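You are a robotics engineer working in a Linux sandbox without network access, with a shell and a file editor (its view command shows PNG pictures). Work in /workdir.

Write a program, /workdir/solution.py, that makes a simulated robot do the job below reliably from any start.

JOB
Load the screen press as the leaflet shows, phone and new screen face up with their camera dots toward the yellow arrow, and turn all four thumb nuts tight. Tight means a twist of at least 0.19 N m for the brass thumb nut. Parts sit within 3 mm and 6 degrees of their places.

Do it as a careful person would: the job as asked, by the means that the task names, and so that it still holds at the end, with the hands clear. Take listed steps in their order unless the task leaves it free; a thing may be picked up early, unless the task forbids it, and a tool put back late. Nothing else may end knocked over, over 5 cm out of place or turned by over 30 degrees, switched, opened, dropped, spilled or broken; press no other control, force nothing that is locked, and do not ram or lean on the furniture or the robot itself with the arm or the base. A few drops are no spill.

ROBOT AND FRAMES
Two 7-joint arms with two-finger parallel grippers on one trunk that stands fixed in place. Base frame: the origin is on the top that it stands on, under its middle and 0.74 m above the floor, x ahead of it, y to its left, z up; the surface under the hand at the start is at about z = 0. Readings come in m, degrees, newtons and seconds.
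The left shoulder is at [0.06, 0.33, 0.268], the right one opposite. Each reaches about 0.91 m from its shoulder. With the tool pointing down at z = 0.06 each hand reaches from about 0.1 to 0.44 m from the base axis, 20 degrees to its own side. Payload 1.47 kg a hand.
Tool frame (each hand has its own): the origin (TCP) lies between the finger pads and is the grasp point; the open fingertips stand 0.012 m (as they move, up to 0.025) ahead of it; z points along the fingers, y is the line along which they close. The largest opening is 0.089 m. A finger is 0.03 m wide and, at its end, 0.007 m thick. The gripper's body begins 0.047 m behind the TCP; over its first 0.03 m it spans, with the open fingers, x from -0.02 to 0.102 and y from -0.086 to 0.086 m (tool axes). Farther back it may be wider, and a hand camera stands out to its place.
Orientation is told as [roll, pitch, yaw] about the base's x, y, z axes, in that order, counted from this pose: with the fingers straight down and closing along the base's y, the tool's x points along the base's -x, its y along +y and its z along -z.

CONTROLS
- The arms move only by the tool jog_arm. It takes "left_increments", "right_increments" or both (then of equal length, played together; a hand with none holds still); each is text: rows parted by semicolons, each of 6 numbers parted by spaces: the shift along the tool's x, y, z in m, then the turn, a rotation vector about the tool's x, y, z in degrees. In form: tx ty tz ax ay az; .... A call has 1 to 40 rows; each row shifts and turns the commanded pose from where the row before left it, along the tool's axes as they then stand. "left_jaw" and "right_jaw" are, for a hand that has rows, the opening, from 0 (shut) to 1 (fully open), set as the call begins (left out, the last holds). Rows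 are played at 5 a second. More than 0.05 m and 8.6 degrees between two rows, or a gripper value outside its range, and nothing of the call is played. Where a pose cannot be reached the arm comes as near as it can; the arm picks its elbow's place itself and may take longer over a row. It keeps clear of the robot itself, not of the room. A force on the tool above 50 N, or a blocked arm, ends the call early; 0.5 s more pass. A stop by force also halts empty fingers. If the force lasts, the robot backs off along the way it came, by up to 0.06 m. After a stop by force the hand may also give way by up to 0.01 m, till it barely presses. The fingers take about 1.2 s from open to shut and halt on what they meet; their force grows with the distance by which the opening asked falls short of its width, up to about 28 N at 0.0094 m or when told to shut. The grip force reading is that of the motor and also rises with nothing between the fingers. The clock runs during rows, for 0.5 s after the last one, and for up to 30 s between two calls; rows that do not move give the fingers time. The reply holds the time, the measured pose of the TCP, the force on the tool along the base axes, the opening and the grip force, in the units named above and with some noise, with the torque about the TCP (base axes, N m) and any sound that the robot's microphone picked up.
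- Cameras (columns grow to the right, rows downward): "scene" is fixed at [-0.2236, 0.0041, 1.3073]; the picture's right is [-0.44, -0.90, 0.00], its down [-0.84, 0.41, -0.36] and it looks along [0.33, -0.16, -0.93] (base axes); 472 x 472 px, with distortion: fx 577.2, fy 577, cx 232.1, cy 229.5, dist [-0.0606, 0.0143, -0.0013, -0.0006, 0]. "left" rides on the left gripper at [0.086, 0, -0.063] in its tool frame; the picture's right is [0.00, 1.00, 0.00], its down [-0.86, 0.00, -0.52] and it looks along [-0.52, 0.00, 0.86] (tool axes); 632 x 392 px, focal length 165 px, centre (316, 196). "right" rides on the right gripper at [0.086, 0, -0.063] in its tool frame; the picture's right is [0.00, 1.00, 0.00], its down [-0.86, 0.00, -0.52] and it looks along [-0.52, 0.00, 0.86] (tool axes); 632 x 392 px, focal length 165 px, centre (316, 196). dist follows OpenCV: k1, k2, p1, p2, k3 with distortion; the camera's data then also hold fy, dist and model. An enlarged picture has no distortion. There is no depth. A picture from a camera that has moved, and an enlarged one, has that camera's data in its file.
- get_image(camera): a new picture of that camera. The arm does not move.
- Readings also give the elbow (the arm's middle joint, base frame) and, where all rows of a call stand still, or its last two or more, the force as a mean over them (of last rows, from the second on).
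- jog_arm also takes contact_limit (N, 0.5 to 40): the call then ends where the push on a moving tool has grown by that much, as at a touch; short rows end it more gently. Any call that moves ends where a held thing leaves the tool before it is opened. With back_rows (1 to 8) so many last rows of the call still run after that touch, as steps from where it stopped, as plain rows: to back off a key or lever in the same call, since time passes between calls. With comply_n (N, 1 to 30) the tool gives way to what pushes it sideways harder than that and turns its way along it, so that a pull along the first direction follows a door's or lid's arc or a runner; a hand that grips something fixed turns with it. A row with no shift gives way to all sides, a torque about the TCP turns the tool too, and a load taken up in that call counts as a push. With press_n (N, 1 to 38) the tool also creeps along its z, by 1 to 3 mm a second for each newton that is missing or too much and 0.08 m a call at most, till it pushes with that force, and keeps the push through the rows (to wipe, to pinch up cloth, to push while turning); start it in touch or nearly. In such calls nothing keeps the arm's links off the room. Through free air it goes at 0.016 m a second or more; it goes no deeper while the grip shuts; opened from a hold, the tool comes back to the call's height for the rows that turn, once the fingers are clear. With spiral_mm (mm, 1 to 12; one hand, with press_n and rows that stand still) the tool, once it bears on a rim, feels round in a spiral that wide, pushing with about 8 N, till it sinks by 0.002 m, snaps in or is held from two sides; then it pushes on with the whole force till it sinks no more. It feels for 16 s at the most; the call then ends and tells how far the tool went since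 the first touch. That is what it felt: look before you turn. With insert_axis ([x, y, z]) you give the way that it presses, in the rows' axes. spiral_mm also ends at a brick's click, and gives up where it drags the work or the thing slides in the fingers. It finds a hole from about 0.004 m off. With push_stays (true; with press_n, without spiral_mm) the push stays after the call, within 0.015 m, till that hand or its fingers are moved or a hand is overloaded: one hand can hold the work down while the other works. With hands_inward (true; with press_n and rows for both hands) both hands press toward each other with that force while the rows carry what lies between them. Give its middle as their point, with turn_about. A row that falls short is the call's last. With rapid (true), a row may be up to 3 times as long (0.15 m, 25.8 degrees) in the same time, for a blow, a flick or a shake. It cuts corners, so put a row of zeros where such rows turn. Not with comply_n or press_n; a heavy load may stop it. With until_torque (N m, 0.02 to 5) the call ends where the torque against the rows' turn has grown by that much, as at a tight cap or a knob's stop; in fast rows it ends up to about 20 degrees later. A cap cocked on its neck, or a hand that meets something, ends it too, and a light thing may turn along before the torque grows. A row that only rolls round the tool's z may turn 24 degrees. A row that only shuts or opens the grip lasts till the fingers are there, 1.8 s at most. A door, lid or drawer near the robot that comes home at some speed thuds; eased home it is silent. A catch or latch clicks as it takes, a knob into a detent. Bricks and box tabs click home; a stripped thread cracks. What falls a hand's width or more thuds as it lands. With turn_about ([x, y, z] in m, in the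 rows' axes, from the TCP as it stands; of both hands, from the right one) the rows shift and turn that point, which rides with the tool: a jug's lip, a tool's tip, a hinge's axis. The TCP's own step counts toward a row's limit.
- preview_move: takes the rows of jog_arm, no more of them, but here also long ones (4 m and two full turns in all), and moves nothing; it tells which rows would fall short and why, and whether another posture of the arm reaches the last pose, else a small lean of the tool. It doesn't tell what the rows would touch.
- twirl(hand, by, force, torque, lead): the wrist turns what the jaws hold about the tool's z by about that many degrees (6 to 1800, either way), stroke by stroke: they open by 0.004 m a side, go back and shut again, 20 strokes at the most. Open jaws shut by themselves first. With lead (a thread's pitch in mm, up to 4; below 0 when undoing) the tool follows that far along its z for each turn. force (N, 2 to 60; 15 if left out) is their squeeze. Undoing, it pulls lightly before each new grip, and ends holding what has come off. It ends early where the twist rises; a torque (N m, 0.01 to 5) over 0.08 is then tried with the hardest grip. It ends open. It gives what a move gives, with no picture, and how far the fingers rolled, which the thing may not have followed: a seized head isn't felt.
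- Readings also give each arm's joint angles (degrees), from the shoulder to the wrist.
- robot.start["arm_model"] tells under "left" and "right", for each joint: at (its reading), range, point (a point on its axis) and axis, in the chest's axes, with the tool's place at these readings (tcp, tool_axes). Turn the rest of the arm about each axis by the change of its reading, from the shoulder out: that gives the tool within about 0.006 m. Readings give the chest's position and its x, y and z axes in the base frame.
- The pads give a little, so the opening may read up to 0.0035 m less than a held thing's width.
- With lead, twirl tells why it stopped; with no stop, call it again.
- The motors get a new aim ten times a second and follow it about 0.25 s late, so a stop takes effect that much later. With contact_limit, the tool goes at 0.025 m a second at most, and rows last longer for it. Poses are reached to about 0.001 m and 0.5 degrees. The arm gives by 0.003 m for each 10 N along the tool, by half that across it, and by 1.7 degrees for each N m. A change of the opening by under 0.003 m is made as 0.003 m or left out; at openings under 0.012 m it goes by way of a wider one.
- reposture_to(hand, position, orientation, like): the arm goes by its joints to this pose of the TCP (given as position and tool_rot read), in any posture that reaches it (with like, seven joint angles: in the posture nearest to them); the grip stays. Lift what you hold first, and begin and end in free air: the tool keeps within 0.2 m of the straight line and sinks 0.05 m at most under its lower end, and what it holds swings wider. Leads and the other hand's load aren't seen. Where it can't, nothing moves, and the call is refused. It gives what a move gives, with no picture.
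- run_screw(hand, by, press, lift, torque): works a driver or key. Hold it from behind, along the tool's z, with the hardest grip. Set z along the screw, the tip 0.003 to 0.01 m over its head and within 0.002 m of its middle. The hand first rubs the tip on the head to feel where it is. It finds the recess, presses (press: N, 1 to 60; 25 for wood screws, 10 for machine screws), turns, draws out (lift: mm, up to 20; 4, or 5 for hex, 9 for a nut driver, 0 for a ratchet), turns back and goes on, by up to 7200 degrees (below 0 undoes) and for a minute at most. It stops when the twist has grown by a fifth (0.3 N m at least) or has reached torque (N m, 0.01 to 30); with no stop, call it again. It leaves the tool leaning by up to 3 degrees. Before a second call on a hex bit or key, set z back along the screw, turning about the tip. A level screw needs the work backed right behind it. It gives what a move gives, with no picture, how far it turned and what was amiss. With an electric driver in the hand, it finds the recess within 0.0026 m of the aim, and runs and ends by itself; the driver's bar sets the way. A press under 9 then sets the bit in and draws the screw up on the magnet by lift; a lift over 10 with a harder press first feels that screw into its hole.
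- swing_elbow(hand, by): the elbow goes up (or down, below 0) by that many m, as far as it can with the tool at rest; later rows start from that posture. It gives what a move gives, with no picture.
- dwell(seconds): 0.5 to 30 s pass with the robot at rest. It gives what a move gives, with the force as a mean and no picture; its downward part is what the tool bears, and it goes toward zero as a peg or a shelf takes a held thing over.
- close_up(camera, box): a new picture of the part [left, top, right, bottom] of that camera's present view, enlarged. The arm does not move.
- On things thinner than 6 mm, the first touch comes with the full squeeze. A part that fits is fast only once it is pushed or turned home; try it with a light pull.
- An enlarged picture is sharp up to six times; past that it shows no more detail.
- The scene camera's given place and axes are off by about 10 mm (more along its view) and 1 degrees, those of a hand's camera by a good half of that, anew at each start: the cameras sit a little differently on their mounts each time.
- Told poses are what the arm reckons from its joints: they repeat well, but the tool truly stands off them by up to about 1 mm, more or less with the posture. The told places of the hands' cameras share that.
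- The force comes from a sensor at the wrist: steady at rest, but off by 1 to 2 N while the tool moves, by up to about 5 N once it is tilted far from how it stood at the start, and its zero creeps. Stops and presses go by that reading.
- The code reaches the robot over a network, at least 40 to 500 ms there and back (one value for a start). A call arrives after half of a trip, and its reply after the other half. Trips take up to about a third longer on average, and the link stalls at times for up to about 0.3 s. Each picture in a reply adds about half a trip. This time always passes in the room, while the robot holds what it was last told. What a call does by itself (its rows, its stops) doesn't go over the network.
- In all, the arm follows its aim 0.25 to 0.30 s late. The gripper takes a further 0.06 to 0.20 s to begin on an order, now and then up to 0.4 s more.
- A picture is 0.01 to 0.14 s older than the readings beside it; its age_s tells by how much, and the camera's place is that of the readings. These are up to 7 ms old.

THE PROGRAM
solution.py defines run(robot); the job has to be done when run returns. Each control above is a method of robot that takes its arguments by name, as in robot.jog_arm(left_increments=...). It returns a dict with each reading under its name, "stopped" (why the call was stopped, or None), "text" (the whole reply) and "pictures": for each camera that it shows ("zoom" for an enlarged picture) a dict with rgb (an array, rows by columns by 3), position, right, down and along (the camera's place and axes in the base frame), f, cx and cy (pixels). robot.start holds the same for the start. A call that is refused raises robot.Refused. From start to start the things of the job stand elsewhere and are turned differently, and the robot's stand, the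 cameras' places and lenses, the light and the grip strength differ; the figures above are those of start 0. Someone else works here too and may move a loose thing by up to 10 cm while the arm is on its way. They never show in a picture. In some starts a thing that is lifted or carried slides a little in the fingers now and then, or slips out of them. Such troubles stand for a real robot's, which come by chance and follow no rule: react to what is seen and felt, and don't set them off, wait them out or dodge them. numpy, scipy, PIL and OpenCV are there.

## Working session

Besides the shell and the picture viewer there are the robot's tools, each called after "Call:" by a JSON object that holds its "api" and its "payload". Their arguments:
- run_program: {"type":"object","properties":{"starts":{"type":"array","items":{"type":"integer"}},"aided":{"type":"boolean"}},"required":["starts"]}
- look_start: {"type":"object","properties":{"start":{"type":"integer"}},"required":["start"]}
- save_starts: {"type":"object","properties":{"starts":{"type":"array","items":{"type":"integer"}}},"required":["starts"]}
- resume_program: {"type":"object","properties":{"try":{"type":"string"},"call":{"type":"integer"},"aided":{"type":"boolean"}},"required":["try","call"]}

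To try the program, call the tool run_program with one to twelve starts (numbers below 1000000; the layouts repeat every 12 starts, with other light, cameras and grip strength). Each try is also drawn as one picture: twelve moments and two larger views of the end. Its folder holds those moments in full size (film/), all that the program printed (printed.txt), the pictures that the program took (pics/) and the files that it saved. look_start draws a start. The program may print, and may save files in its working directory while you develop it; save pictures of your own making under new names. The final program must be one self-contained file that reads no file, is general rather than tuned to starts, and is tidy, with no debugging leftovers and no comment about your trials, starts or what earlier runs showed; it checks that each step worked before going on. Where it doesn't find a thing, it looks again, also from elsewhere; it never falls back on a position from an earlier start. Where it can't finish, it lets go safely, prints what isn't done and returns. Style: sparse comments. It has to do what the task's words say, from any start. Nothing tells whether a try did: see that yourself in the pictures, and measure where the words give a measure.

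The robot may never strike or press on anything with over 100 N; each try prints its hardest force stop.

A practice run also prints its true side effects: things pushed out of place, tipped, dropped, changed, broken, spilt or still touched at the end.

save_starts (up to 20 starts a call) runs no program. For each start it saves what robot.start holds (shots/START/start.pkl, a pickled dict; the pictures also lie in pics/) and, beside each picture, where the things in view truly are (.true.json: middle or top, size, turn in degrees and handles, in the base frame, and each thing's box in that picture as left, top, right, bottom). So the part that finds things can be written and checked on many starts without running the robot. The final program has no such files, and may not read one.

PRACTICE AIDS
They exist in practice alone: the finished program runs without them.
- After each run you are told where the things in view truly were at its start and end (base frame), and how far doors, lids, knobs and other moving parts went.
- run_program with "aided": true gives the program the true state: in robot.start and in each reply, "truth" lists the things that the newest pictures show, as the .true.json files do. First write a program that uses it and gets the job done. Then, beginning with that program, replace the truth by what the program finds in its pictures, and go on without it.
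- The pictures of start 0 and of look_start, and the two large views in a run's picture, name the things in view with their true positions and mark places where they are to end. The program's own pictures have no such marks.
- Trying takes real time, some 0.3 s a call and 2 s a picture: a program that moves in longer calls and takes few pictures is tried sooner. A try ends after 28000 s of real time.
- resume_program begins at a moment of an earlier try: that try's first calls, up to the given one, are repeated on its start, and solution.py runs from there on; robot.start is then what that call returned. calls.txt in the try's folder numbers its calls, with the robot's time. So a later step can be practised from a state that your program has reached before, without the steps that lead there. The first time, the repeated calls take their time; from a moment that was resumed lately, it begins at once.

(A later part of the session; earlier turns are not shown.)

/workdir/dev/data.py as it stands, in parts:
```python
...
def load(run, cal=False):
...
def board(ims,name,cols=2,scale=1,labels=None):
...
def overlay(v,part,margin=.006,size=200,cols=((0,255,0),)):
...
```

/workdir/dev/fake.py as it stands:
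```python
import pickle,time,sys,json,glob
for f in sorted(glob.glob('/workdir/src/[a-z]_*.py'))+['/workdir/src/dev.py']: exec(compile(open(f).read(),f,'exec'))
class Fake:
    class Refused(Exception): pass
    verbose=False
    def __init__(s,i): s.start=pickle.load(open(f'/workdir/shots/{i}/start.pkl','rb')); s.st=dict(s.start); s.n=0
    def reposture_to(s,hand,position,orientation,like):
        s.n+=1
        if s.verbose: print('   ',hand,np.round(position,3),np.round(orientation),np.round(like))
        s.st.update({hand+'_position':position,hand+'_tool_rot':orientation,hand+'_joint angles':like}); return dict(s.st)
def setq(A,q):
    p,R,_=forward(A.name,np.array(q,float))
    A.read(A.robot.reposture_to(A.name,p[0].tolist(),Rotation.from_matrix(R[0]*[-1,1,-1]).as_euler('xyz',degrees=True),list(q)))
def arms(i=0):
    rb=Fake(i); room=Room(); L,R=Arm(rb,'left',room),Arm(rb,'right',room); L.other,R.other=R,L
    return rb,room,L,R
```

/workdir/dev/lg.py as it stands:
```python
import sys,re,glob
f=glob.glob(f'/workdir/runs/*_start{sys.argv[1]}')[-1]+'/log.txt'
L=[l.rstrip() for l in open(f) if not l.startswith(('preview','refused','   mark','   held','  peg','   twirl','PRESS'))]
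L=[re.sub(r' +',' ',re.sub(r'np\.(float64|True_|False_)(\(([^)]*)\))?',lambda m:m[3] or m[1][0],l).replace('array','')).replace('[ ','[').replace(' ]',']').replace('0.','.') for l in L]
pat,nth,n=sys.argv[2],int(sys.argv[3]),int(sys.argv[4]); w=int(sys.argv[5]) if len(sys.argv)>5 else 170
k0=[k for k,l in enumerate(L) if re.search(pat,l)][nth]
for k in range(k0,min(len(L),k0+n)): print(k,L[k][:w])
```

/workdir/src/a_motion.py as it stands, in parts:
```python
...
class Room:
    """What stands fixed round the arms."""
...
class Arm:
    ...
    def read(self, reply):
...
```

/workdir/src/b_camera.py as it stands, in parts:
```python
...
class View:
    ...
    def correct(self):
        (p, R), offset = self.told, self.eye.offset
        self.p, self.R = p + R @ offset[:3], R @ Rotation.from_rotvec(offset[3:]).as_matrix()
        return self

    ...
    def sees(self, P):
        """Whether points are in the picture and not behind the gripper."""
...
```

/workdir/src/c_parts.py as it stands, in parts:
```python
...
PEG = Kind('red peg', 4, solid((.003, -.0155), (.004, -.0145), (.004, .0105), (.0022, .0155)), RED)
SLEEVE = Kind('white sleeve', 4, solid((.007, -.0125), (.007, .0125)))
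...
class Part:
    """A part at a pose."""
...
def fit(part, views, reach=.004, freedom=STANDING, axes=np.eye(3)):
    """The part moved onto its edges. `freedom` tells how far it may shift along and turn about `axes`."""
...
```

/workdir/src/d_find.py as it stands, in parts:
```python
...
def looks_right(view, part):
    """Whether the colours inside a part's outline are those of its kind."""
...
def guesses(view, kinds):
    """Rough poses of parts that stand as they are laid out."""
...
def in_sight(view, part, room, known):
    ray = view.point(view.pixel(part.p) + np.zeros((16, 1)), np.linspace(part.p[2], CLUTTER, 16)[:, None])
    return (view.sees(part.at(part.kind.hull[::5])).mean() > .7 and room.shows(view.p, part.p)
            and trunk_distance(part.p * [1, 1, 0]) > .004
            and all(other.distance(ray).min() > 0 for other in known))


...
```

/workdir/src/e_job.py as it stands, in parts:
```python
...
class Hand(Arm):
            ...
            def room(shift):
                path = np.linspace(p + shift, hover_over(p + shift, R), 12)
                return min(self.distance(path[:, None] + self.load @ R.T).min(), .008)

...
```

```bash
cd /workdir && for s in 207 211 204 210; do echo == $s; grep -n -B9 -A3 -m1 'no way to seat' runs/039_start$s/log.txt | grep -v mark | cut -c1-260; done
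```

```text
== 207
165-preview left [ 76. -22. -68. 133. 156. -58.  -0.] 12 [ 0.298 -0.153  0.046] -70 left hand would fall short: row 7, 8, 9, 10, 11, 12 (row 7: joint 1 at its end (1 is at the shoulder); short by 0.012 m and 4.0 degrees; another posture of the arm reaches the 
166-preview left [ 76. -22. -68. 133. 156. -58.  -0.] 13 [ 0.298 -0.153  0.046] -70 left hand would fall short: row 7, 8, 9, 10, 11, 12, 13 (row 7: joint 1 at its end (1 is at the shoulder); short by 0.012 m and 4.0 degrees; another posture of the arm reaches 
167-preview left [ 76. -22. -68. 133. 156. -58.  -0.] 13 [ 0.298 -0.153  0.046] -70 left hand would fall short: row 8, 9, 10, 11, 12, 13 (row 8: joint 1 at its end (1 is at the shoulder); short by 0.006 m and 2.0 degrees; another posture of the arm reaches the
168-preview left [ 76. -22. -68. 133. 156. -58.  -0.] 13 [ 0.298 -0.153  0.046] -80 left hand would fall short: row 8, 9, 10, 11, 12, 13 (row 8: joint 1 at its end (1 is at the shoulder); short by 0.029 m and 11.0 degrees; another posture of the arm reaches th
169-preview left [ 76. -22. -68. 133. 156. -58.  -0.] 14 [ 0.298 -0.153  0.046] -80 left hand would fall short: row 8, 9, 10, 11, 12, 13, 14 (row 8: joint 1 at its end (1 is at the shoulder); short by 0.029 m and 11.0 degrees; another posture of the arm reache
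170-preview left [ 76. -22. -68. 133. 156. -58.  -0.] 14 [ 0.298 -0.153  0.046] -80 left hand would fall short: row 9, 10, 11, 12, 13, 14 (row 9: joint 1 at its end (1 is at the shoulder); short by 0.023 m and 8.0 degrees; another posture of the arm reaches th
171-preview left [ 76. -22. -68. 133. 156. -58.  -0.] 9 [ 0.298 -0.153  0.046] -90 left hand would fall short: row 5, 6, 7, 8, 9 (row 5: joint 1 at its end (1 is at the shoulder); short by 0.02 m and 4.0 degrees; another posture of the arm reaches the last pos
172-preview left [ 76. -22. -68. 133. 156. -58.  -0.] 10 [ 0.298 -0.153  0.046] -90 left hand would fall short: row 6, 7, 8, 9, 10 (row 6: joint 1 at its end (1 is at the shoulder); short by 0.014 m and 2.0 degrees; another posture of the arm reaches the last 
173-preview left [ 76. -22. -68. 133. 156. -58.  -0.] 10 [ 0.298 -0.153  0.046] -90 left hand would fall short: row 6, 7, 8, 9, 10 (row 6: joint 1 at its end (1 is at the shoulder); short by 0.014 m and 2.0 degrees; another posture of the arm reaches the last 
174:TROUBLE there is no way to seat the red peg
175-  aside left [0.28  0.18  0.016] [0. 0. 1.] [120.   0.  -0.] [ 0.5 -0.5 -0.2] [ 0.   1.1 -1. ] call 448
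176-over red peg [0.28  0.18  0.016] 3 call 462 [(array([0.281 , 0.1802, 0.0155]), array([0., 0., 1.]), np.float64(0.72), True, ''), (array([0.281 , 0.1802, 0.0155]), array([0., 0., 1.]), np.float64(0.71), True, '')]
177-  truth [([0.281, 0.18, 0.016], 0)]
== 211
142-preview left [ 76. -22. -68. 133. 156. -58.   0.] 12 [ 0.299 -0.154  0.046] -60 left hand would fall short: row 7, 8, 9, 10, 11, 12 (row 7: joint 1 at its end (1 is at the shoulder); short by 0.011 m and 4.0 degrees; another posture of the arm reaches the 
143-preview left [ 76. -22. -68. 133. 156. -58.   0.] 13 [ 0.299 -0.154  0.046] -60 left hand would fall short: row 7, 8, 9, 10, 11, 12, 13 (row 7: joint 1 at its end (1 is at the shoulder); short by 0.011 m and 4.0 degrees; another posture of the arm reaches 
144-preview left [ 76. -22. -68. 133. 156. -58.   0.] 13 [ 0.299 -0.154  0.046] -60 left hand would fall short: row 8, 9, 10, 11, 12, 13 (row 8: joint 1 at its end (1 is at the shoulder); short by 0.005 m and 2.0 degrees; another posture of the arm reaches the
145-preview left [ 76. -22. -68. 133. 156. -58.   0.] 12 [ 0.299 -0.154  0.046] -70 left hand would fall short: row 7, 8, 9, 10, 11, 12 (row 7: joint 1 at its end (1 is at the shoulder); short by 0.011 m and 4.0 degrees; another posture of the arm reaches the 
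146-preview left [ 76. -22. -68. 133. 156. -58.   0.] 13 [ 0.299 -0.154  0.046] -70 left hand would fall short: row 7, 8, 9, 10, 11, 12, 13 (row 7: joint 1 at its end (1 is at the shoulder); short by 0.011 m and 4.0 degrees; another posture of the arm reaches 
147-preview left [ 76. -22. -68. 133. 156. -58.   0.] 13 [ 0.299 -0.154  0.046] -70 left hand would fall short: row 8, 9, 10, 11, 12, 13 (row 8: joint 1 at its end (1 is at the shoulder); short by 0.005 m and 2.0 degrees; another posture of the arm reaches the
148-preview left [ 76. -22. -68. 133. 156. -58.   0.] 13 [ 0.299 -0.154  0.046] -80 left hand would fall short: row 8, 9, 10, 11, 12, 13 (row 8: joint 1 at its end (1 is at the shoulder); short by 0.029 m and 11.0 degrees; another posture of the arm reaches th
149-preview left [ 76. -22. -68. 133. 156. -58.   0.] 14 [ 0.299 -0.154  0.046] -80 left hand would fall short: row 8, 9, 10, 11, 12, 13, 14 (row 8: joint 1 at its end (1 is at the shoulder); short by 0.029 m and 11.0 degrees; another posture of the arm reache
150-preview left [ 76. -22. -68. 133. 156. -58.   0.] 14 [ 0.299 -0.154  0.046] -80 left hand would fall short: row 9, 10, 11, 12, 13, 14 (row 9: joint 1 at its end (1 is at the shoulder); short by 0.023 m and 8.0 degrees; another posture of the arm reaches th
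151:TROUBLE there is no way to seat the red peg
152-  aside left [0.34  0.2   0.016] [0. 0. 1.] [130.   0.   0.] [ 0.5 -0.7  2. ] [0.  0.1 0.1] call 332
153-over red peg [0.34  0.2   0.016] 3 call 346 [(array([0.341 , 0.1994, 0.0155]), array([0., 0., 1.]), np.float64(0.73), True, ''), (array([0.341 , 0.1994, 0.0155]), array([0., 0., 1.]), np.float64(0.72), True, '')]
154-  truth [([0.341, 0.199, 0.016], 0)]
== 204
112-preview left [ 77. -22. -68. 133. 156. -58.   0.] 12 [ 0.257 -0.139  0.046] -60 left hand would fall short: row 7, 8, 9, 10, 11, 12 (row 7: joint 1 at its end (1 is at the shoulder); short by 0.004 m and 1.0 degrees; another posture of the arm reaches the 
113-preview left [ 77. -22. -68. 133. 156. -58.   0.] 13 [ 0.257 -0.139  0.046] -60 left hand would fall short: row 7, 8, 9, 10, 11, 12, 13 (row 7: joint 1 at its end (1 is at the shoulder); short by 0.004 m and 2.0 degrees; another posture of the arm reaches 
114-preview left [ 77. -22. -68. 133. 156. -58.   0.] 13 [ 0.257 -0.139  0.046] -60 left hand would fall short: row 9, 10, 11, 12, 13 (row 9: joint 1 at its end (1 is at the shoulder); short by 0.061 m and 21.0 degrees; another posture of the arm reaches the l
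115-preview left [ 77. -22. -68. 133. 156. -58.   0.] 10 [ 0.257 -0.139  0.046] -30 left hand would fall short: row 6, 7, 8, 9, 10 (row 6: joint 1 at its end (1 is at the shoulder); short by 0.035 m and 11.0 degrees; another posture of the arm reaches the last
116-preview left [ 77. -22. -68. 133. 156. -58.   0.] 11 [ 0.257 -0.139  0.046] -30 left hand would fall short: row 6, 7, 8, 9, 10, 11 (row 6: joint 1 at its end (1 is at the shoulder); short by 0.034 m and 11.0 degrees; another posture of the arm reaches the 
117-preview left [ 77. -22. -68. 133. 156. -58.   0.] 11 [ 0.257 -0.139  0.046] -30 left hand would fall short: row 7, 8, 9, 10, 11 (row 7: joint 1 at its end (1 is at the shoulder); short by 0.028 m and 9.0 degrees; another posture of the arm reaches the last
118-preview left [ 77. -22. -68. 133. 156. -58.   0.] 12 [ 0.257 -0.139  0.046] -70 left hand would fall short: row 7, 8, 9, 10, 11, 12 (row 7: joint 1 at its end (1 is at the shoulder); short by 0.004 m and 2.0 degrees; another posture of the arm reaches the 
119-preview left [ 77. -22. -68. 133. 156. -58.   0.] 13 [ 0.257 -0.139  0.046] -70 left hand would fall short: row 7, 8, 9, 10, 11, 12, 13 (row 7: joint 1 at its end (1 is at the shoulder); short by 0.004 m and 2.0 degrees; another posture of the arm reaches 
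120-preview left [ 77. -22. -68. 133. 156. -58.   0.] 13 [ 0.257 -0.139  0.046] -70 left hand would fall short: row 9, 10, 11, 12, 13 (row 9: joint 1 at its end (1 is at the shoulder); short by 0.061 m and 22.0 degrees; another posture of the arm reaches the l
121:TROUBLE there is no way to seat the red peg
122-  aside left [0.34  0.22  0.016] [0. 0. 1.] [130.  -0.  -0.] [ 0.  -0.7  0.6] [-0.3 -0.2  0.4] call 341
123-over red peg [0.34  0.22  0.016] 3 call 355 [(array([0.3001, 0.1995, 0.0155]), array([0., 0., 1.]), np.float64(0.81), False, ''), (array([0.3001, 0.1995, 0.0155]), array([0., 0., 1.]), np.float64(0.81), False, ''), (array([0.3393, 0.2199, 0.0155]), array([
124-  truth [([0.34, 0.221, 0.016], 0), ([0.301, 0.2, 0.016], 0)]
== 210
363-preview left [ 76. -22. -68. 133. 156. -58.  -0.] 12 [ 0.275 -0.117  0.055] -70 left hand would fall short: row 8, 9, 10, 11, 12 (row 8: joint 1 at its end (1 is at the shoulder); short by 0.045 m and 17.0 degrees; another posture of the arm reaches the la
364-preview left [ 76. -22. -68. 133. 156. -58.  -0.] 13 [ 0.275 -0.117  0.055] -70 left hand would fall short: row 8, 9, 10, 11, 12, 13 (row 8: joint 1 at its end (1 is at the shoulder); short by 0.045 m and 17.0 degrees; another posture of the arm reaches th
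365-preview left [ 76. -22. -68. 133. 156. -58.  -0.] 13 [ 0.275 -0.117  0.055] -70 left hand would fall short: row 9, 10, 11, 12, 13 (row 9: joint 1 at its end (1 is at the shoulder); short by 0.039 m and 15.0 degrees; another posture of the arm reaches the l
366-preview left [ 76. -22. -68. 133. 156. -58.  -0.] 9 [ 0.283 -0.12   0.055] -150 left hand would fall short: row 6, 7, 8, 9 (row 6: joint 1 at its end (1 is at the shoulder); short by 0.081 m and 7.0 degrees; another posture of the arm reaches the last pose
367-preview left [ 76. -22. -68. 133. 156. -58.  -0.] 10 [ 0.283 -0.12   0.055] -150 left hand would fall short: row 6, 7, 8, 9, 10 (row 6: joint 1 at its end (1 is at the shoulder); short by 0.081 m and 7.0 degrees; another posture of the arm reaches the last
368-preview left [ 76. -22. -68. 133. 156. -58.  -0.] 10 [ 0.283 -0.12   0.055] -150 left hand would fall short: row 7, 8, 9, 10 (row 7: joint 1 at its end (1 is at the shoulder); short by 0.077 m and 7.0 degrees; another posture of the arm reaches the last po
369-preview left [ 76. -22. -68. 133. 156. -58.  -0.] 13 [ 0.276 -0.117  0.055] -80 left hand would fall short: row 9, 10, 11, 12, 13 (row 9: joint 1 at its end (1 is at the shoulder); short by 0.055 m and 22.0 degrees; another posture of the arm reaches the l
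370-preview left [ 76. -22. -68. 133. 156. -58.  -0.] 14 [ 0.276 -0.117  0.055] -80 left hand would fall short: row 9, 10, 11, 12, 13, 14 (row 9: joint 1 at its end (1 is at the shoulder); short by 0.055 m and 22.0 degrees; another posture of the arm reaches t
371-preview left [ 76. -22. -68. 133. 156. -58.  -0.] 14 [ 0.276 -0.117  0.055] -80 left hand would fall short: row 10, 11, 12, 13, 14 (row 10: joint 1 at its end (1 is at the shoulder); short by 0.051 m and 20.0 degrees; another posture of the arm reaches the
372:TROUBLE there is no way to seat the white sleeve
373-  aside left [0.3   0.2   0.012] [0. 0. 1.] [120.  -0.   0.] [ 0.4  0.1 -0.1] [0.6 0.7 0.2] call 1347
```

```bash
cd /workdir && diff old/src_037/e_job.py src/e_job.py | grep -n -A12 -B3 'seatings\|present' | cut -c1-170 | head -90
```

```text
86----
87->         log(TAG[0], clue.p.round(3), len(views), 'call', CALLS[0], [(part.p.round(4), part.R[:, 2].round(2), round(part.match, 2), self.is_new(part), 'DOWN' * part.f
88-432c459,460
89:<     def seatings(self, arm, held, place):
90----
91:>     def seatings(self, arm, held, place, wrists=None):
92->         """The ways to bring a held part to its place without a change of posture."""
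93-434,435c462,463
94-<         if abs(held.R[2, 2]) > .97:
95-<             yield from self.placings(arm, held, self.landing(arm, place), others, arm.usual)
96----
97->         if abs(held.R[2, 2]) > .97 and abs(held.R[1, 2]) < .09:
98->             yield from self.placings(arm, held, self.landing(arm, place), others, wrists or arm.wrists_of(arm.q))
99-447c475
100-<                 misses = sum(np.linalg.norm(way.p - pose.p) < .01 and abs(way.R[:, 0] @ pose.R[:, 0]) > .92 for way in self.missed)
101----
102->                 misses = sum((way.R[:, 1] @ pose.R[:, 1]) ** 4 * max(0, 1 - np.linalg.norm(way.p - pose.p) / .03) for way in self.missed)
103-449c477
--
105----
106->                     options.append((cost - gap * 1000 + 7 * misses, pose, span(held) + slack))
107-465c493
108:<                     if not place or any(self.seatings(arm, squared(part.seen_from(way)), place)):
109----
110:>                     if not place or any(self.seatings(arm, squared(part.seen_from(way)), place, wrists)):
111-470c498
112-<         poses = list(lifting_grips(part) if part.toppled else plain_grips(part, LARGE_LEANS, floor))
113----
114->         poses = [*(lifting_grips(part) if part.toppled else plain_grips(part, LARGE_LEANS, floor)), *pinches(part)]
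115-482c510
116-<                 arm.travel(Pose(hover_over(way.p, way.R), way.R), way.q, [way.p + .025 * UP, way.p])
117----
118->                 arm.travel(Pose(hover_over(way.p, way.R), way.R), way.q, [above(way.p, way.R), way.p])
119-528c556
120-<                 arm.go(way.p + .025 * UP, way.R)
121----
122->                 arm.go(above(way.p, way.R), way.R)
--
139----
140->             if not bites(held, .0008):
141-596a625
142:>         present = arm.wrists_of(arm.q)
143-599,601c628,631
144-<             targets = rests + [Part(kind, spot + height * UP, turn([0, 1, 0], tilt)) for spot in spots]
145-<             for wrists, target in itertools.product((arm.usual, arm.unusual), targets):
146-<                 ways = self.placings(arm, held, target, others, wrists)
147----
148->             targets = rests + [Part(kind, spot + height * UP, turn(UP, angle) @ turn([0, 1, 0], tilt))
149->                                for spot in spots for angle in range(0, 360, 360 if kind.round else 90)]
150:>             for wrists, target in itertools.product((present, PLAIN if present is FOLDED else FOLDED), targets):
151->                 ways = self.placings(arm, held, target if kind.round else edge_first(target, held), others, wrists)
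152-611,613c641,643
153-<         arm.go(way.p + .025 * UP, way.R)
154-<         if not arm.feel_down(way.p + .005 * UP, way.R, 3, .004):
155-<             arm.feel_down(way.p - .004 * UP, way.R, 2, .001)
156----
157->         arm.go(above(way.p, way.R), way.R)
158->         if not arm.feel_down(above(way.p, way.R, .005), way.R, 3, .004):
159->             arm.feel_down(above(way.p, way.R, -.004), way.R, 2, .001)
160-617a648,684
161->     def turn_over(self, giver):
162->         """Pass the held sheet to the other hand, which takes it from its far side; returns that hand."""
```

```bash
cd /workdir && python dev/lg.py 203 '^survey' 0 75 200
```

```text
4 survey {}
5 red peg [.396 -.201 .016] [. . 1.] .69 try 1 call 86
6  seen right [.3966 -.2006 .0162] [.7 .5 -.] .82 2 1
7  near [-165. . -.] [-.2 .1 .] .77 [-.1 . .] .8 [154. -35. -117. 122. 138. -49. 47.]
8  lower True [-.1 .5 .3] [.2 .1 .4]
9  seated -160 [122. -12. -6. 159. 159. -28. 61.]
10  check red peg [.3 .3 -.1] .2 .56 True
11 red peg [.396 -.011 .016] [. . 1.] .69 try 1 call 119
12  seen left [.3965 -.0102 .0181] [.2 .4 2.5] .72 2 1
13  take left [-45. . -.] [. . 24.3] .008 .0208 False [33. 16. 12. 126. -6. 38. 5.]
14  lower True [-.1 -.3 3.7] [-.3 -2.3 -.1]
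15  spiral [-.5 -.5 1.3] [-.9 .3 7.6]
16  seated -150 [47. 34. 31. 107. -25. 45. -58.]
17  check red peg [.6 .7 -.1] .2 .46 True
18 red peg [.175 .108 .016] [. . 1.] .85 try 1 call 157
19  seen left [.1752 .1088 .0156] [.5 .8 -.3] .73 2 1
20  near [-6. . .] [.3 -.6 -.4] .77 [.1 -. -.7] .65 [23. -35. 5. 17. 4. 42. -26.]
21  lower True [-.3 -.3 9.1] [.2 .5 .3]
22  spiral [-.4 .4 -1.8] [1.1 .8 7.3]
23  seated -140 [29. 29. 39. 119. -29. 41. -52.]
24  check red peg [1.2 .3 -.1] .3 .59 True
25 red peg [.401 .182 .015] [. . 1.] .91 try 1 call 193
26  seen left [.4009 .1825 .016] [-.4 .6 .5] .74 2 1
27  near [-15. -. -.] [.6 -.2 -.2] .68 [.1 -. -.6] .67 [-16. -2. 4. 149. 2. 32. 7.]
28  lower True [.2 -.1 -.1] [.3 .1 .4]
29  seated -60 [24. 37. 44. 11. -34. 47. 27.]
30  check red peg [-.1 1. -.2] .2 .75 True
31 bed mat [.179 -.055 .014] [. . 1.] .91 try 1 call 229
32  seen left [.1774 -.0549 .0136] [-1.3 .5 -.8] .83 2 1
33  near [-. . -.] [. . .2] .82 [-.1 . -.1] .82 [-34. -22. 109. 141. 36. 37. 46.]
34  lower True [.6 -.3 .9] [. .6 1.2]
35  seated 0 [-62. -41. 128. 112. 43. 49. 43.]
36  check bed mat [-.6 -.4 -.2] .4 .85 True
37 phone [.178 .035 .017] [. . 1.] .94 try 1 call 282
38  seen left [.1777 .0351 .0165] [-.6 .5 -.5] .88 2 1
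39  near [-. . .] [.1 -.2 .5] .88 [-. -.1 .2] .87 [4. -21. 71. 158. 36. 35. 42.]
40 DROP phone [.227 -.145 .124] call 307
41 SOUND 309 heard: thud
42 TROUBLE forced drop
43 LOST phone [.2309 -.1719 .1245]
44 search phone [.231 -.172 .124] 3 call 321 [(([.2309, -.1744, .0238]), ([., ., 1.]), .91, True, ''), (([.2309, -.1744, .0238]), ([., ., 1.]), .91, True, '')]
45  truth [([.23, -.174, .023], 0)]
46 over phone [.231 -.174 .024] 3 call 330 [(([.2313, -.1743, .0227]), ([., ., 1.]), .92, True, ''), (([.2313, -.1743, .0227]), ([., ., 1.]), .92, True, '')]
47  truth [([.23, -.174, .023], 0)]
48 new screen [.193 -.302 .013] [. . 1.] .9 try 1 call 330
49  seen right [.193 -.3021 .0141] [-. -.2 .6] .89 2 1
50  near [-. . -.] [. -.3 -.2] .89 [-. -.1 -.2] .87 [95. -41. -59. 173. 127. -45. -93.]
51  lower True [.1 -.4 .7] [-.1 .2 -1.]
52  seated 0 [149. -21. -94. 15. 141. -35. -92.]
53  check new screen [-.1 -.6 -.3] .7 .88 True
54 cushion pad [.194 -.391 .015] [. . 1.] .78 try 1 call 365
55  seen right [.1934 -.3929 .0155] [-.5 -2.2 .7] .75 2 1
56  near [. -. .] [.5 . -.1] .75 [.3 -.1 .1] .73 [7. -6. -69. 174. 114. -63. -117.]
57 DROP cushion pad [.241 -.195 .125] call 390
58 TROUBLE forced drop
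59 LOST cushion pad [.2328 -.1725 .1251]
60 search cushion pad [.233 -.172 .125] 3 call 402 [(([.2369, -.1798, .0403]), ([-.13, . , .99]), .67, True, ''), (([.2369, -.1798, .0404]), ([-.13, -.01, .99]), .67, True, ''), (([.2401, -.1808, .0382])
61  truth [([.236, -.18, .037], 5)]
62 over cushion pad [.237 -.18 .04] 3 call 411 [(([.2368, -.1802, .036]), ([-.06, -.03, 1.]), .63, True, ''), (([.2365, -.1801, .036]), ([., ., 1.]), .56, True, ''), (([.2393, -.1801, .0361]), ([., ., 1.
63  truth [([.236, -.18, .037], 5)]
64 cushion pad [.237 -.18 .036] [-.06 -.03 1.] .63 try 1 call 411
65  take right [-. 2. -3.] [-. -. 19.5] .0581 .0712 False [129. -31. -7. 155. 133. -44. -81.]
66  lower True [-.3 -.1 5.6] [-.1 -.1 .]
67  seated 0 [145. -29. -86. 152. 132. -41. -82.]
68  check cushion pad [-1.6 -.8 .] .4 .54 True
69  check cushion pad [-.5 -1.2 .5] .3 .57 True
70 AUDIT 4 [('bed mat', ([. , . , .002])), ('phone', ([. , . , .007])), ('new screen', ([. , . , .012])), ('cushion pad', ([. , . , .015])), ('red peg', ([-.066, -.018, .006])), ('red peg', ([-.026, -.03
71 search red peg [.233 -.172 .016] 3 call 466 [(([.2075, -.2069, .0167]), ([.14, .11, .98]), .37, True, ''), (([.2594, -.1384, .0205]), ([., ., 1.]), .37, False, ''), (([.2594, -.1384, .0205]), ([., ., 
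72  truth [([.298, -.154, .022], 0), ([.258, -.139, .022], 0), ([.256, -.172, .033], 90)]
73 search red peg [.233 -.172 .016] 3 call 475 [(([.2591, -.1376, .0266]), ([-.07, -.15, .99]), .48, False, ''), (([.2592, -.1375, .0256]), ([-.07, -.15, .99]), .47, False, ''), (([.2593, -.1384, .0205])
74  truth [([.298, -.154, .022], 0), ([.258, -.139, .022], 0), ([.256, -.172, .033], 90)]
75 cushion pad [.233 -.172 .031] [. . 1.] .0 try 1 call 475
76  take right [. . -.] [. . 19.9] .058 .0715 True [141. -4. -78. 152. 127. -51. -74.]
77  aside right [.194 -.391 .015] [. . 1.] [-1. . .] [-.4 .2 -2.] [. -.5 .1] call 508
78 over cushion pad [.194 -.391 .015] 3 call 520 [(([.192 , -.3912, .015]), ([., ., 1.]), .68, True, ''), (([.192 , -.3912, .015]), ([., ., 1.]), .68, True, ''), (([.1921, -.3912, .0153]), ([. , .01, 1.]
```

```bash
cd /workdir && python dev/lg.py 203 '^survey' 0 130 200 | tail -n +76 | grep -v truth | head -40; grep -c preview runs/039_start203/log.txt; grep preview runs/039_start203/log.txt | tail -2 | cut -c1-300
```

```text
80 new screen [.233 -.172 .028] [. . 1.] .0 try 1 call 520
81  take right [. -. -.] [. . 2.9] .058 .0712 True [145. -54. -79. 154. 116. -63. -64.]
82 SOUND 538 heard: thud
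83  aside right [.3 -.58 .001] [. . 1.] [-. . -.] [-.1 -.9 .1] [.2 -.3 .3] call 549
84 over new screen [.3 -.58 .001] 3 call 560 [(([.3 , -.5809, .0014]), ([., ., 1.]), .92, True, ''), (([.3 , -.5809, .0014]), ([., ., 1.]), .92, True, ''), (([.2939, -.5809, .0015]), ([., ., 1.]), .41, T
86 phone [.233 -.172 .023] [. . 1.] .0 try 1 call 560
87  take right [-. -. .] [. . 18.2] .058 .0707 True [146. -57. -81. 155. 114. -64. -62.]
88 TROUBLE there is no way to set the phone down
89 TROUBLE there is no way to set the phone down
90 TROUBLE there is no way to set the phone down
91 TROUBLE there is no way to set the phone down
92 TROUBLE there is no way to set the phone down
93 TROUBLE there is no way to set the phone down
94 TROUBLE there is no way to set the phone down
95 TROUBLE there is no way to set the phone down
96 TROUBLE there is no way to set the phone down
97 TROUBLE there is no way to set the phone down
34
preview right [ 56. -24. -83. 126. 152. -60.   2.] 11 [0.178 0.035 0.035] 180 right hand would fall short: row 8, 9, 10, 11 (row 8: joint 1 at its end (1 is at the shoulder); short by 0.016 m and 0.0 degrees; another posture of the arm reaches the last pose)
preview right [ 56. -24. -83. 126. 152. -60.   2.] 11 [0.178 0.035 0.035] 180 right hand would fall short: row 8, 9, 10, 11 (row 8: joint 1 at its end (1 is at the shoulder); short by 0.083 m and 2.0 degrees; another posture of the arm reaches the last pose)
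```

```bash
cd /workdir && for s in 204 208 206; do echo == $s; grep -m1 '^survey' runs/039_start$s/log.txt; n=$(python dev/lg.py $s 'GIVEN UP' 0 1 | cut -d' ' -f1); python dev/lg.py $s '^leaflet' 0 $((n+1)) 210 | tail -24; done
```

```text
== 204
survey {'white sleeve': 1}
131  seen left [.284 .1307 .0122] [.3 .2 .5] .93 2 1
132  near [-45. . -.] [.1 .2 -.1] .9 [.1 . .1] .9 [-2. -2. 5. 163. 28. 33. -23.]
133  lower True [.3 -.1 -.9] [-.2 .1 .4]
134  seated -80 [2. 26. 55. 128. -34. 4. 18.]
135  check white sleeve [.3 -.4 .1] .5 .74 True
136  check pressure plate [-.1 -1.1 .2] .3 .71 True
137 AUDIT 4 []
138  check white sleeve [. . .] .0 .0 False
139  check white sleeve [. . .] .0 .0 False
140  check white sleeve [1.3 -.8 -.1] .3 .21 False
141  check white sleeve [-.1 -.2 -.] .3 .43 False
142 search white sleeve [.28 -.54 .18] 3 call 907 []
143  truth []
144 search white sleeve [.19 -.51 .] 3 call 916 []
145  truth []
146 search white sleeve [.38 -.51 .] 3 call 925 []
147  truth []
148 search white sleeve [.19 -.7 .] 3 call 934 []
149  truth []
150 search white sleeve [.38 -.7 .] 3 call 943 []
151  truth []
152 search white sleeve [.19 -.32 .] 3 call 953 [(([.2764, -.2219, .0285]), ([., ., 1.]), .56, False, ''), (([.2764, -.2219, .0285]), ([., ., 1.]), .56, False, ''), (([.1865, -.2228, .0285]), ([., ., 1.]), .46, Fal
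153  truth [([.277, -.221, .028], 0), ([.187, -.222, .028], 0)]
154 GIVEN UP white sleeve
== 208
survey {'red peg': 1}
19  seen right [.3784 -.1465 .0153] [-1. 3.7 -5.3] .78 2 1
20  near [-15. . -.] [-.5 -.6 -.2] .86 [-. -.2 -.5] .74 [163. -36. -117. 121. 137. -5. 42.]
21  lower True [-. .5 8.9] [-. .3 -.4]
22  spiral [-1.9 1.3 -1.2] [-1.3 1.1 6.6] it sank and bears again, or i
23  seated -140 [164. -24. -106. 143. 138. -37. 52.]
24  check red peg [. 1.2 -.1] .3 .54 True
25 AUDIT 4 []
26 search red peg [.28 -.54 .18] 3 call 218 []
27  truth []
28 search red peg [.19 -.51 .] 3 call 227 [(([.2415, -.3615, .0462]), ([-.38, -.58, .72]), .35, True, '')]
29  truth []
30 search red peg [.38 -.51 .] 3 call 236 [(([.2621, -.3535, .0303]), ([.58, -.47, .66]), .4, True, '')]
31  truth []
32 over red peg [.262 -.353 .03] 3 call 245 []
33  truth []
34 search red peg [.19 -.7 .] 3 call 254 []
35  truth []
36 search red peg [.38 -.7 .] 3 call 263 []
37  truth []
38 search red peg [.19 -.32 .] 3 call 282 [(([.2089, -.2063, .0247]), ([., ., 1.]), .53, False, ''), (([.209 , -.2064, .0251]), ([., ., 1.]), .53, False, ''), (([.2089, -.2064, .0251]), ([., ., 1.]), .52, False, '
39  truth [([.165, -.19, .022], 0), ([.206, -.206, .022], 0)]
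40 over red peg [.302 -.157 .019] 3 call 291 [(([.2601, -.1379, .0227]), ([., ., 1.]), .58, False, ''), (([.2601, -.1379, .0227]), ([., ., 1.]), .58, False, ''), (([.2601, -.1379, .0227]), ([., ., 1.]), .57, False
41  truth [([.258, -.138, .022], 0)]
42 GIVEN UP red peg
== 206
survey {}
63 search red peg [.3 .2 .015] 3 call 398 [(([.2991, .2001, .0155]), ([., ., 1.]), .8, False, ''), (([.2991, .2001, .0155]), ([., ., 1.]), .8, False, ''), (([.2991, .2001, .0155]), ([., ., 1.]), .8, False, ''), ((
64  truth [([.3, .2, .016], 0)]
65 red peg [.299 .2 .015] [. . 1.] .85 try 1 call 398
66  seen left [.2992 .2002 .0155] [.1 -. .] .77 2 1
67  near [-15. -. -.] [.9 .3 -.3] .8 [.1 .5 -1.] .71 [12. -21. 19. 168. 13. 33. 4.]
68  lower True [. .1 -1.4] [.1 . .3]
69  seated -140 [4. 26. 28. 119. -19. 39. -6.]
70  check red peg [.1 .8 -.1] .1 .51 True
71 AUDIT 4 []
72 search red peg [.3 .2 .015] 3 call 461 []
73  truth []
74 search red peg [.38 .25 .] 3 call 470 []
75  truth []
76 search red peg [.19 .25 .] 3 call 479 []
77  truth []
78 search red peg [.38 .06 .] 3 call 488 [(([.4678, -.0438, .0341]), ([-.3 , .56, .77]), .55, True, ''), (([.4709, -.0489, .026]), ([.3 , -.57, -.76]), .43, F, '')]
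79  truth []
80 over red peg [.468 -.044 .034] 3 call 526 []
81  truth []
82 search red peg [.19 .06 .] 3 call 537 []
83  truth []
84 search red peg [.38 .44 .] 3 call 549 []
85  truth []
86 GIVEN UP red peg
```

```bash
cd /workdir && python dev/lg.py 206 '^survey' 0 56 230 | grep -v 'near\|lower\|seated\|check\|spiral'; cat dev/world.py
```

```text
4 survey {}
5 red peg [.077 -.15 .016] [. . 1.] .81 try 1 call 77
6  seen right [.0801 -.15 .0158] [3. -.3 .2] .85 2 1
11 red peg [.096 -.046 .016] [. . 1.] .79 try 1 call 113
12  seen left [.0966 -.0464 .0158] [1.1 -.8 -.2] .82 2 1
14 DROP red peg [.097 -.053 .126] call 168
15 TROUBLE forced drop
16 LOST red peg [.0967 -.0535 .1258]
17 search red peg [.097 -.054 .126] 3 call 191 [(([.1655, -.1903, .0235]), ([-.02, .06, 1.]), .56, False, ''), (([.1653, -.1897, .0233]), ([., ., 1.]), .52, False, ''), (([.1653, -.1897, .0232]), ([., ., 1.]), .52, False, ''), (([.20
18  truth [([.165, -.19, .022], 0)]
19 red peg [.435 .122 .015] [. . 1.] .98 try 1 call 191
20  seen left [.4362 .1219 .0154] [.9 . -.1] .86 2 1
26 red peg [.159 .172 .02] [. . 1.] .82 try 1 call 226
27  seen left [.1573 .1715 .0157] [-1.3 -.1 -4.3] .71 2 1
29 DROP red peg [.213 .191 .139] call 256
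30 SOUND 257 heard: thud
31 TROUBLE forced drop
32 LOST red peg [.2476 .2146 .1479]
33 search red peg [.248 .215 .148] 3 call 271 [(([.2497, .2359, .004]), ([.41, .91, .]), .73, True, ''), (([.2497, .2359, .004]), ([.41, .91, .]), .73, True, ''), (([.2497, .2359, .004]), ([.41, .91, .]), .73, True, ''), (([.2497, .2
34  truth [([.25, .236, .004], 90)]
35 over red peg [.25 .236 .004] 3 call 280 [(([.2492, .236 , .002]), ([.41, .91, .]), .8, True, ''), (([.2492, .2361, .002]), ([.41, .91, .]), .8, True, ''), (([.2492, .236 , .002]), ([.41, .91, -.]), .77, True, ''), (([.2521, .2383,
36  truth [([.25, .236, .004], 90)]
37 red peg [.249 .236 .002] [.41 .91 .] .8 try 1 call 280
38  take left [66. -32. 14.] [4.9 . 27.9] .008 .0207 True [-3. -15. -1. 169. 4. 52. 3.]
39  touched 2.3 [.4 .1 1.9] [-.8 -.6 2.3]
40 TROUBLE the fingers meet something beside the red peg
41 over red peg [.249 .236 .002] 3 call 295 [(([.2491, .236 , .0026]), ([.41, .91, -.]), .81, True, ''), (([.2493, .2361, .004]), ([.41, .91, .]), .74, True, ''), (([.2493, .2361, .004]), ([.41, .91, .]), .74, True, ''), (([.2503, .2
42  truth [([.25, .236, .004], 90)]
43 search red peg [.249 .236 .002] 3 call 304 [(([.2494, .2362, .004]), ([.41, .91, .]), .75, False, ''), (([.2494, .2362, .004]), ([.41, .91, .]), .75, False, ''), (([.2494, .2362, .004]), ([.41, .91, .]), .75, False, ''), (([.2494,
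44  truth [([.25, .236, .004], 90)]
45 over red peg [.249 .236 .02] 3 call 313 [(([.2496, .2361, .004]), ([.41, .91, .]), .86, False, ''), (([.2496, .2361, .004]), ([.41, .91, .]), .86, False, ''), (([.2496, .2361, .004]), ([.41, .91, .]), .86, False, ''), (([.2493, .2
46  truth [([.25, .236, .004], 90)]
47 red peg [.249 .236 .003] [.41 .91 -.] .81 try 2 call 313
48  take left [-24. . .] [-6. . 21.3] .031 .044 True [17. -3. 14. 178. 14. 32. -6.]
49  touched 1.3 [.9 -.2 -.3] [-.8 -.2 1.]
50  aside left [.3 .2 .004] [.5 .87 -.] [-3. -. .] [.5 .2 .5] [-1. -.4 .4] call 333
51 over red peg [.3 .2 .004] 3 call 344 [(([.3003, .2001, .004]), ([.5 , .86, .]), .93, True, ''), (([.3003, .2001, .004]), ([.5 , .86, .]), .93, True, ''), (([.3003, .2 , .0038]), ([.51, .86, -.]), .86, True, ''), (([.3001, .1996, .
52  truth [([.301, .2, .004], 90)]
53 search red peg [.3 .2 .004] 3 call 353 [(([.2999, .1999, .004]), ([.51, .86, .]), .87, False, ''), (([.2998, .1998, .0014]), ([.51, .86, .]), .84, False, ''), (([.2998, .1998, .0013]), ([.51, .86, .]), .84, False, ''), (([.3001, .
54  truth [([.301, .2, .004], 90)]
55 over red peg [.3 .199 .017] 3 call 362 [(([.3004, .1998, .004]), ([.5 , .87, .]), .84, False, ''), (([.3004, .1998, .004]), ([.5 , .87, .]), .84, False, ''), (([.3004, .1998, .004]), ([.5 , .87, .]), .84, False, ''), (([.2992, .19
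56  truth [([.301, .2, .004], 90)]
57 red peg [.3 .2 .004] [.5 .86 .] .93 try 1 call 362
58  take left [6. -3. 18.] [4.9 -. 27.9] .008 .0213 True [-1. -4. 6. 157. 42. 52. 31.]
59  touched .1 [-.2 -. -.3] [-2.2 . 1.9]
exec(open('/workdir/dev/data.py').read())
def world(run,call=None):
    S=pickle.load(open(f'/workdir/runs/{run}/snaps.pkl','rb')); s=S[call or sorted(S)[0]]
    job=Job(Fake(0)); job.room.leaflet=s['leaflet']; job.loose=[unpack(p) for p in s['loose']]
    job.rests=[unpack(p) for p in s['rests']]; job.fitted=[job.places[k] for k in s['fitted']]
    for a,d in zip(job.arms,s['arms']): a.press=unpack(d['press']); setq(a,a.home_posture(a.usual))
    V,E=load(run,True); job.overview=[v for v in V if v.tag=='survey']; job.views=V
    return job
```

```bash
cd /workdir && cat > dev/t50.py <<'EOF'
exec(open('dev/data.py').read())
ims=[];lab=[]
for s,kind,p in ((204,SLEEVE,[.41,.131,.0125]),(208,PEG,[.453,.07,.0155])):
    V,E=load(f'039_start{s}',True); S=pickle.load(open(f'/workdir/runs/039_start{s}/snaps.pkl','rb')); room=Room(); room.leaflet=S[min(S)]['leaflet']; print(room.leaflet)
    part=Part(kind,p)
    for v in V:
        if v.tag=='survey':
            v.correct()
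            if v.sees(part.p):
                g=[x for x in guesses(v,[kind]) if np.linalg.norm((x.p-part.p)[:2])<.012]
                print(s,v.arm,v.p.round(2),in_sight(v,part,room,[]),[(x.p.round(3),looks_right(v,x),round(fit(x,[v],.004,(.006,.006,.002,0,0,.2)).match,2)) for x in g], round(fit(part,[v],.004,(.006,.006,.002,0,0,.2)).match,2),looks_right(v,part))
                ims.append(overlay(v,part,.02,cols=()));lab.append(s)
board(ims,'a',6,1,lab)
EOF
python dev/t50.py
```

```text
(array([ 0.4529, -0.0884,  0.    ]), -0.07224035887053945, 0.215)
204 left [ 0.36 -0.09  0.26] False [] 0.23 True
204 left [0.36 0.13 0.26] True [(array([0.41 , 0.13 , 0.012]), np.False_, np.float64(0.94))] 0.94 False
(array([ 0.4429, -0.1842,  0.    ]), -0.16936692878200518, 0.215)
```

View /workdir/v/a.png

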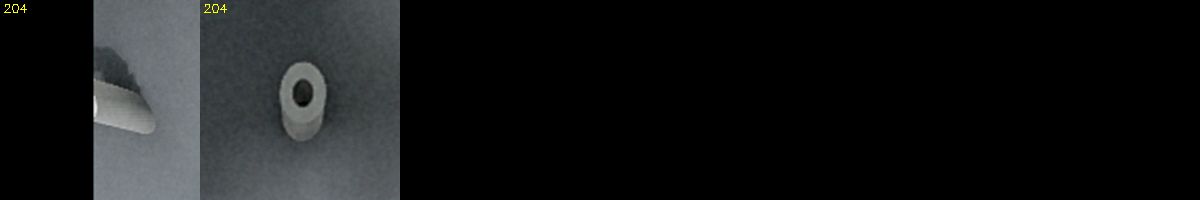

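```bash
cd /workdir && python dev/lg.py 204 'DROP cross bar' 0 22 250; echo; python dev/lg.py 208 'DROP cross bar' 1 18 250
```

```text
158 DROP cross bar [.283 -.225 .124] call 976
159 TROUBLE forced drop
160 LOST cross bar [.2472 -.1975 .1257]
161 search cross bar [.247 -.198 .126] 3 call 988 [(([.3119, -.334 , .0133]), ([., ., 1.]), .74, False, ''), (([.312 , -.3241, .013]), ([-. , .02, 1.]), .62, False, ''), (([.3121, -.3495, .0131]), ([., ., 1.]), .59, False, ''), (([.3119, -.2982, .0127]),
162  truth [([.311, -.332, .017], 0), ([.238, -.244, .032], 107)]
163 cross bar [.312 -.334 .015] [. . 1.] .81 try 1 call 988
164  seen right [.3114 -.3333 .0152] [-.5 .4 -.1] .8 2 1
165  near [-9. -. -.] [-.3 -.1 .1] .66 [-. .1 -.3] .74 [106. -55. -86. 152. 112. -61. -16.]
166  lower True [.5 -. -1.1] [.4 .3 1.2]
167  seated -90 [139. -27. -72. 157. 138. -4. 14.]
168  check cross bar [.5 -.6 -.2] .2 .64 True
169 AUDIT 4 []
170  check cross bar [-1.6 -. -.1] .5 .0 False
171  check cross bar [5.2 -.2 .1] .8 .17 False
172  check cross bar [1.5 -2.6 -.] 2.4 .06 False
173  check cross bar [1.1 2. -.] .5 .05 False
174 search cross bar [.247 -.198 .126] 3 call 1046 [(([.1878, -.1851, .0433]), ([., ., 1.]), .35, False, '')]
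175  truth [([.188, -.171, .045], 0), ([.238, -.244, .032], 107)]
176 search cross bar [.19 -.13 .] 3 call 1055 [(([.1873, -.1727, .0425]), ([., ., 1.]), .64, False, ''), (([.2385, -.2436, .0311]), ([-.25, -.24, .94]), .55, True, ''), (([.1876, -.1874, .0408]), ([-.01, .06, 1.]), .55, False, ''), (([.2411, -.2395, .035
177  truth [([.188, -.171, .045], 0), ([.238, -.244, .032], 107)]
178 over cross bar [.238 -.244 .031] 3 call 1064 [(([.1875, -.1843, .0429]), ([., ., 1.]), .49, False, ''), (([.1874, -.209 , .0429]), ([., ., 1.]), .36, False, '')]
179  truth [([.238, -.244, .032], 107)]

136 DROP cross bar [.314 -.246 .125] call 814
137 TROUBLE forced drop
138 LOST cross bar [.2934 -.1966 .1253]
139 search cross bar [.293 -.197 .125] 3 call 826 []
140  truth [([.303, -.208, .025], 90), ([.186, -.171, .045], 0)]
141 TROUBLE the press cannot be made out
142 search cross bar [.293 -.197 .125] 3 call 865 [(([.1943, -.17 , .0517]), ([., ., 1.]), .43, True, ''), (([.1894, -.1595, .0443]), ([., ., 1.]), .36, False, '')]
143  truth [([.303, -.208, .025], 90), ([.186, -.171, .045], 0)]
144 over cross bar [.194 -.17 .052] 3 call 874 [(([.1887, -.1714, .0433]), ([., ., 1.]), .61, False, ''), (([.1885, -.1718, .0408]), ([., ., 1.]), .57, False, ''), (([.1889, -.1375, .0433]), ([., ., 1.]), .37, False, ''), (([.1889, -.1375, .0433]), ([., 
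145  truth [([.186, -.171, .045], 0)]
146 search cross bar [.38 -.13 .] 3 call 883 []
147  truth [([.303, -.208, .025], 90)]
148 search cross bar [.19 -.13 .] 3 call 892 [(([.1882, -.1714, .0456]), ([., ., 1.]), .55, False, ''), (([.1882, -.1713, .0445]), ([., ., 1.]), .54, False, '')]
149  truth [([.303, -.208, .025], 90), ([.186, -.171, .045], 0)]
150 search cross bar [.38 -.32 .] 3 call 902 [(([.3022, -.2149, .02]), ([., ., 1.]), .4, True, ''), (([.3047, -.2065, .02]), ([., ., 1.]), .4, True, '')]
151  truth [([.303, -.208, .025], 90)]
152 over cross bar [.302 -.215 .02] 3 call 911 []
153  truth [([.303, -.208, .025], 90)]
```

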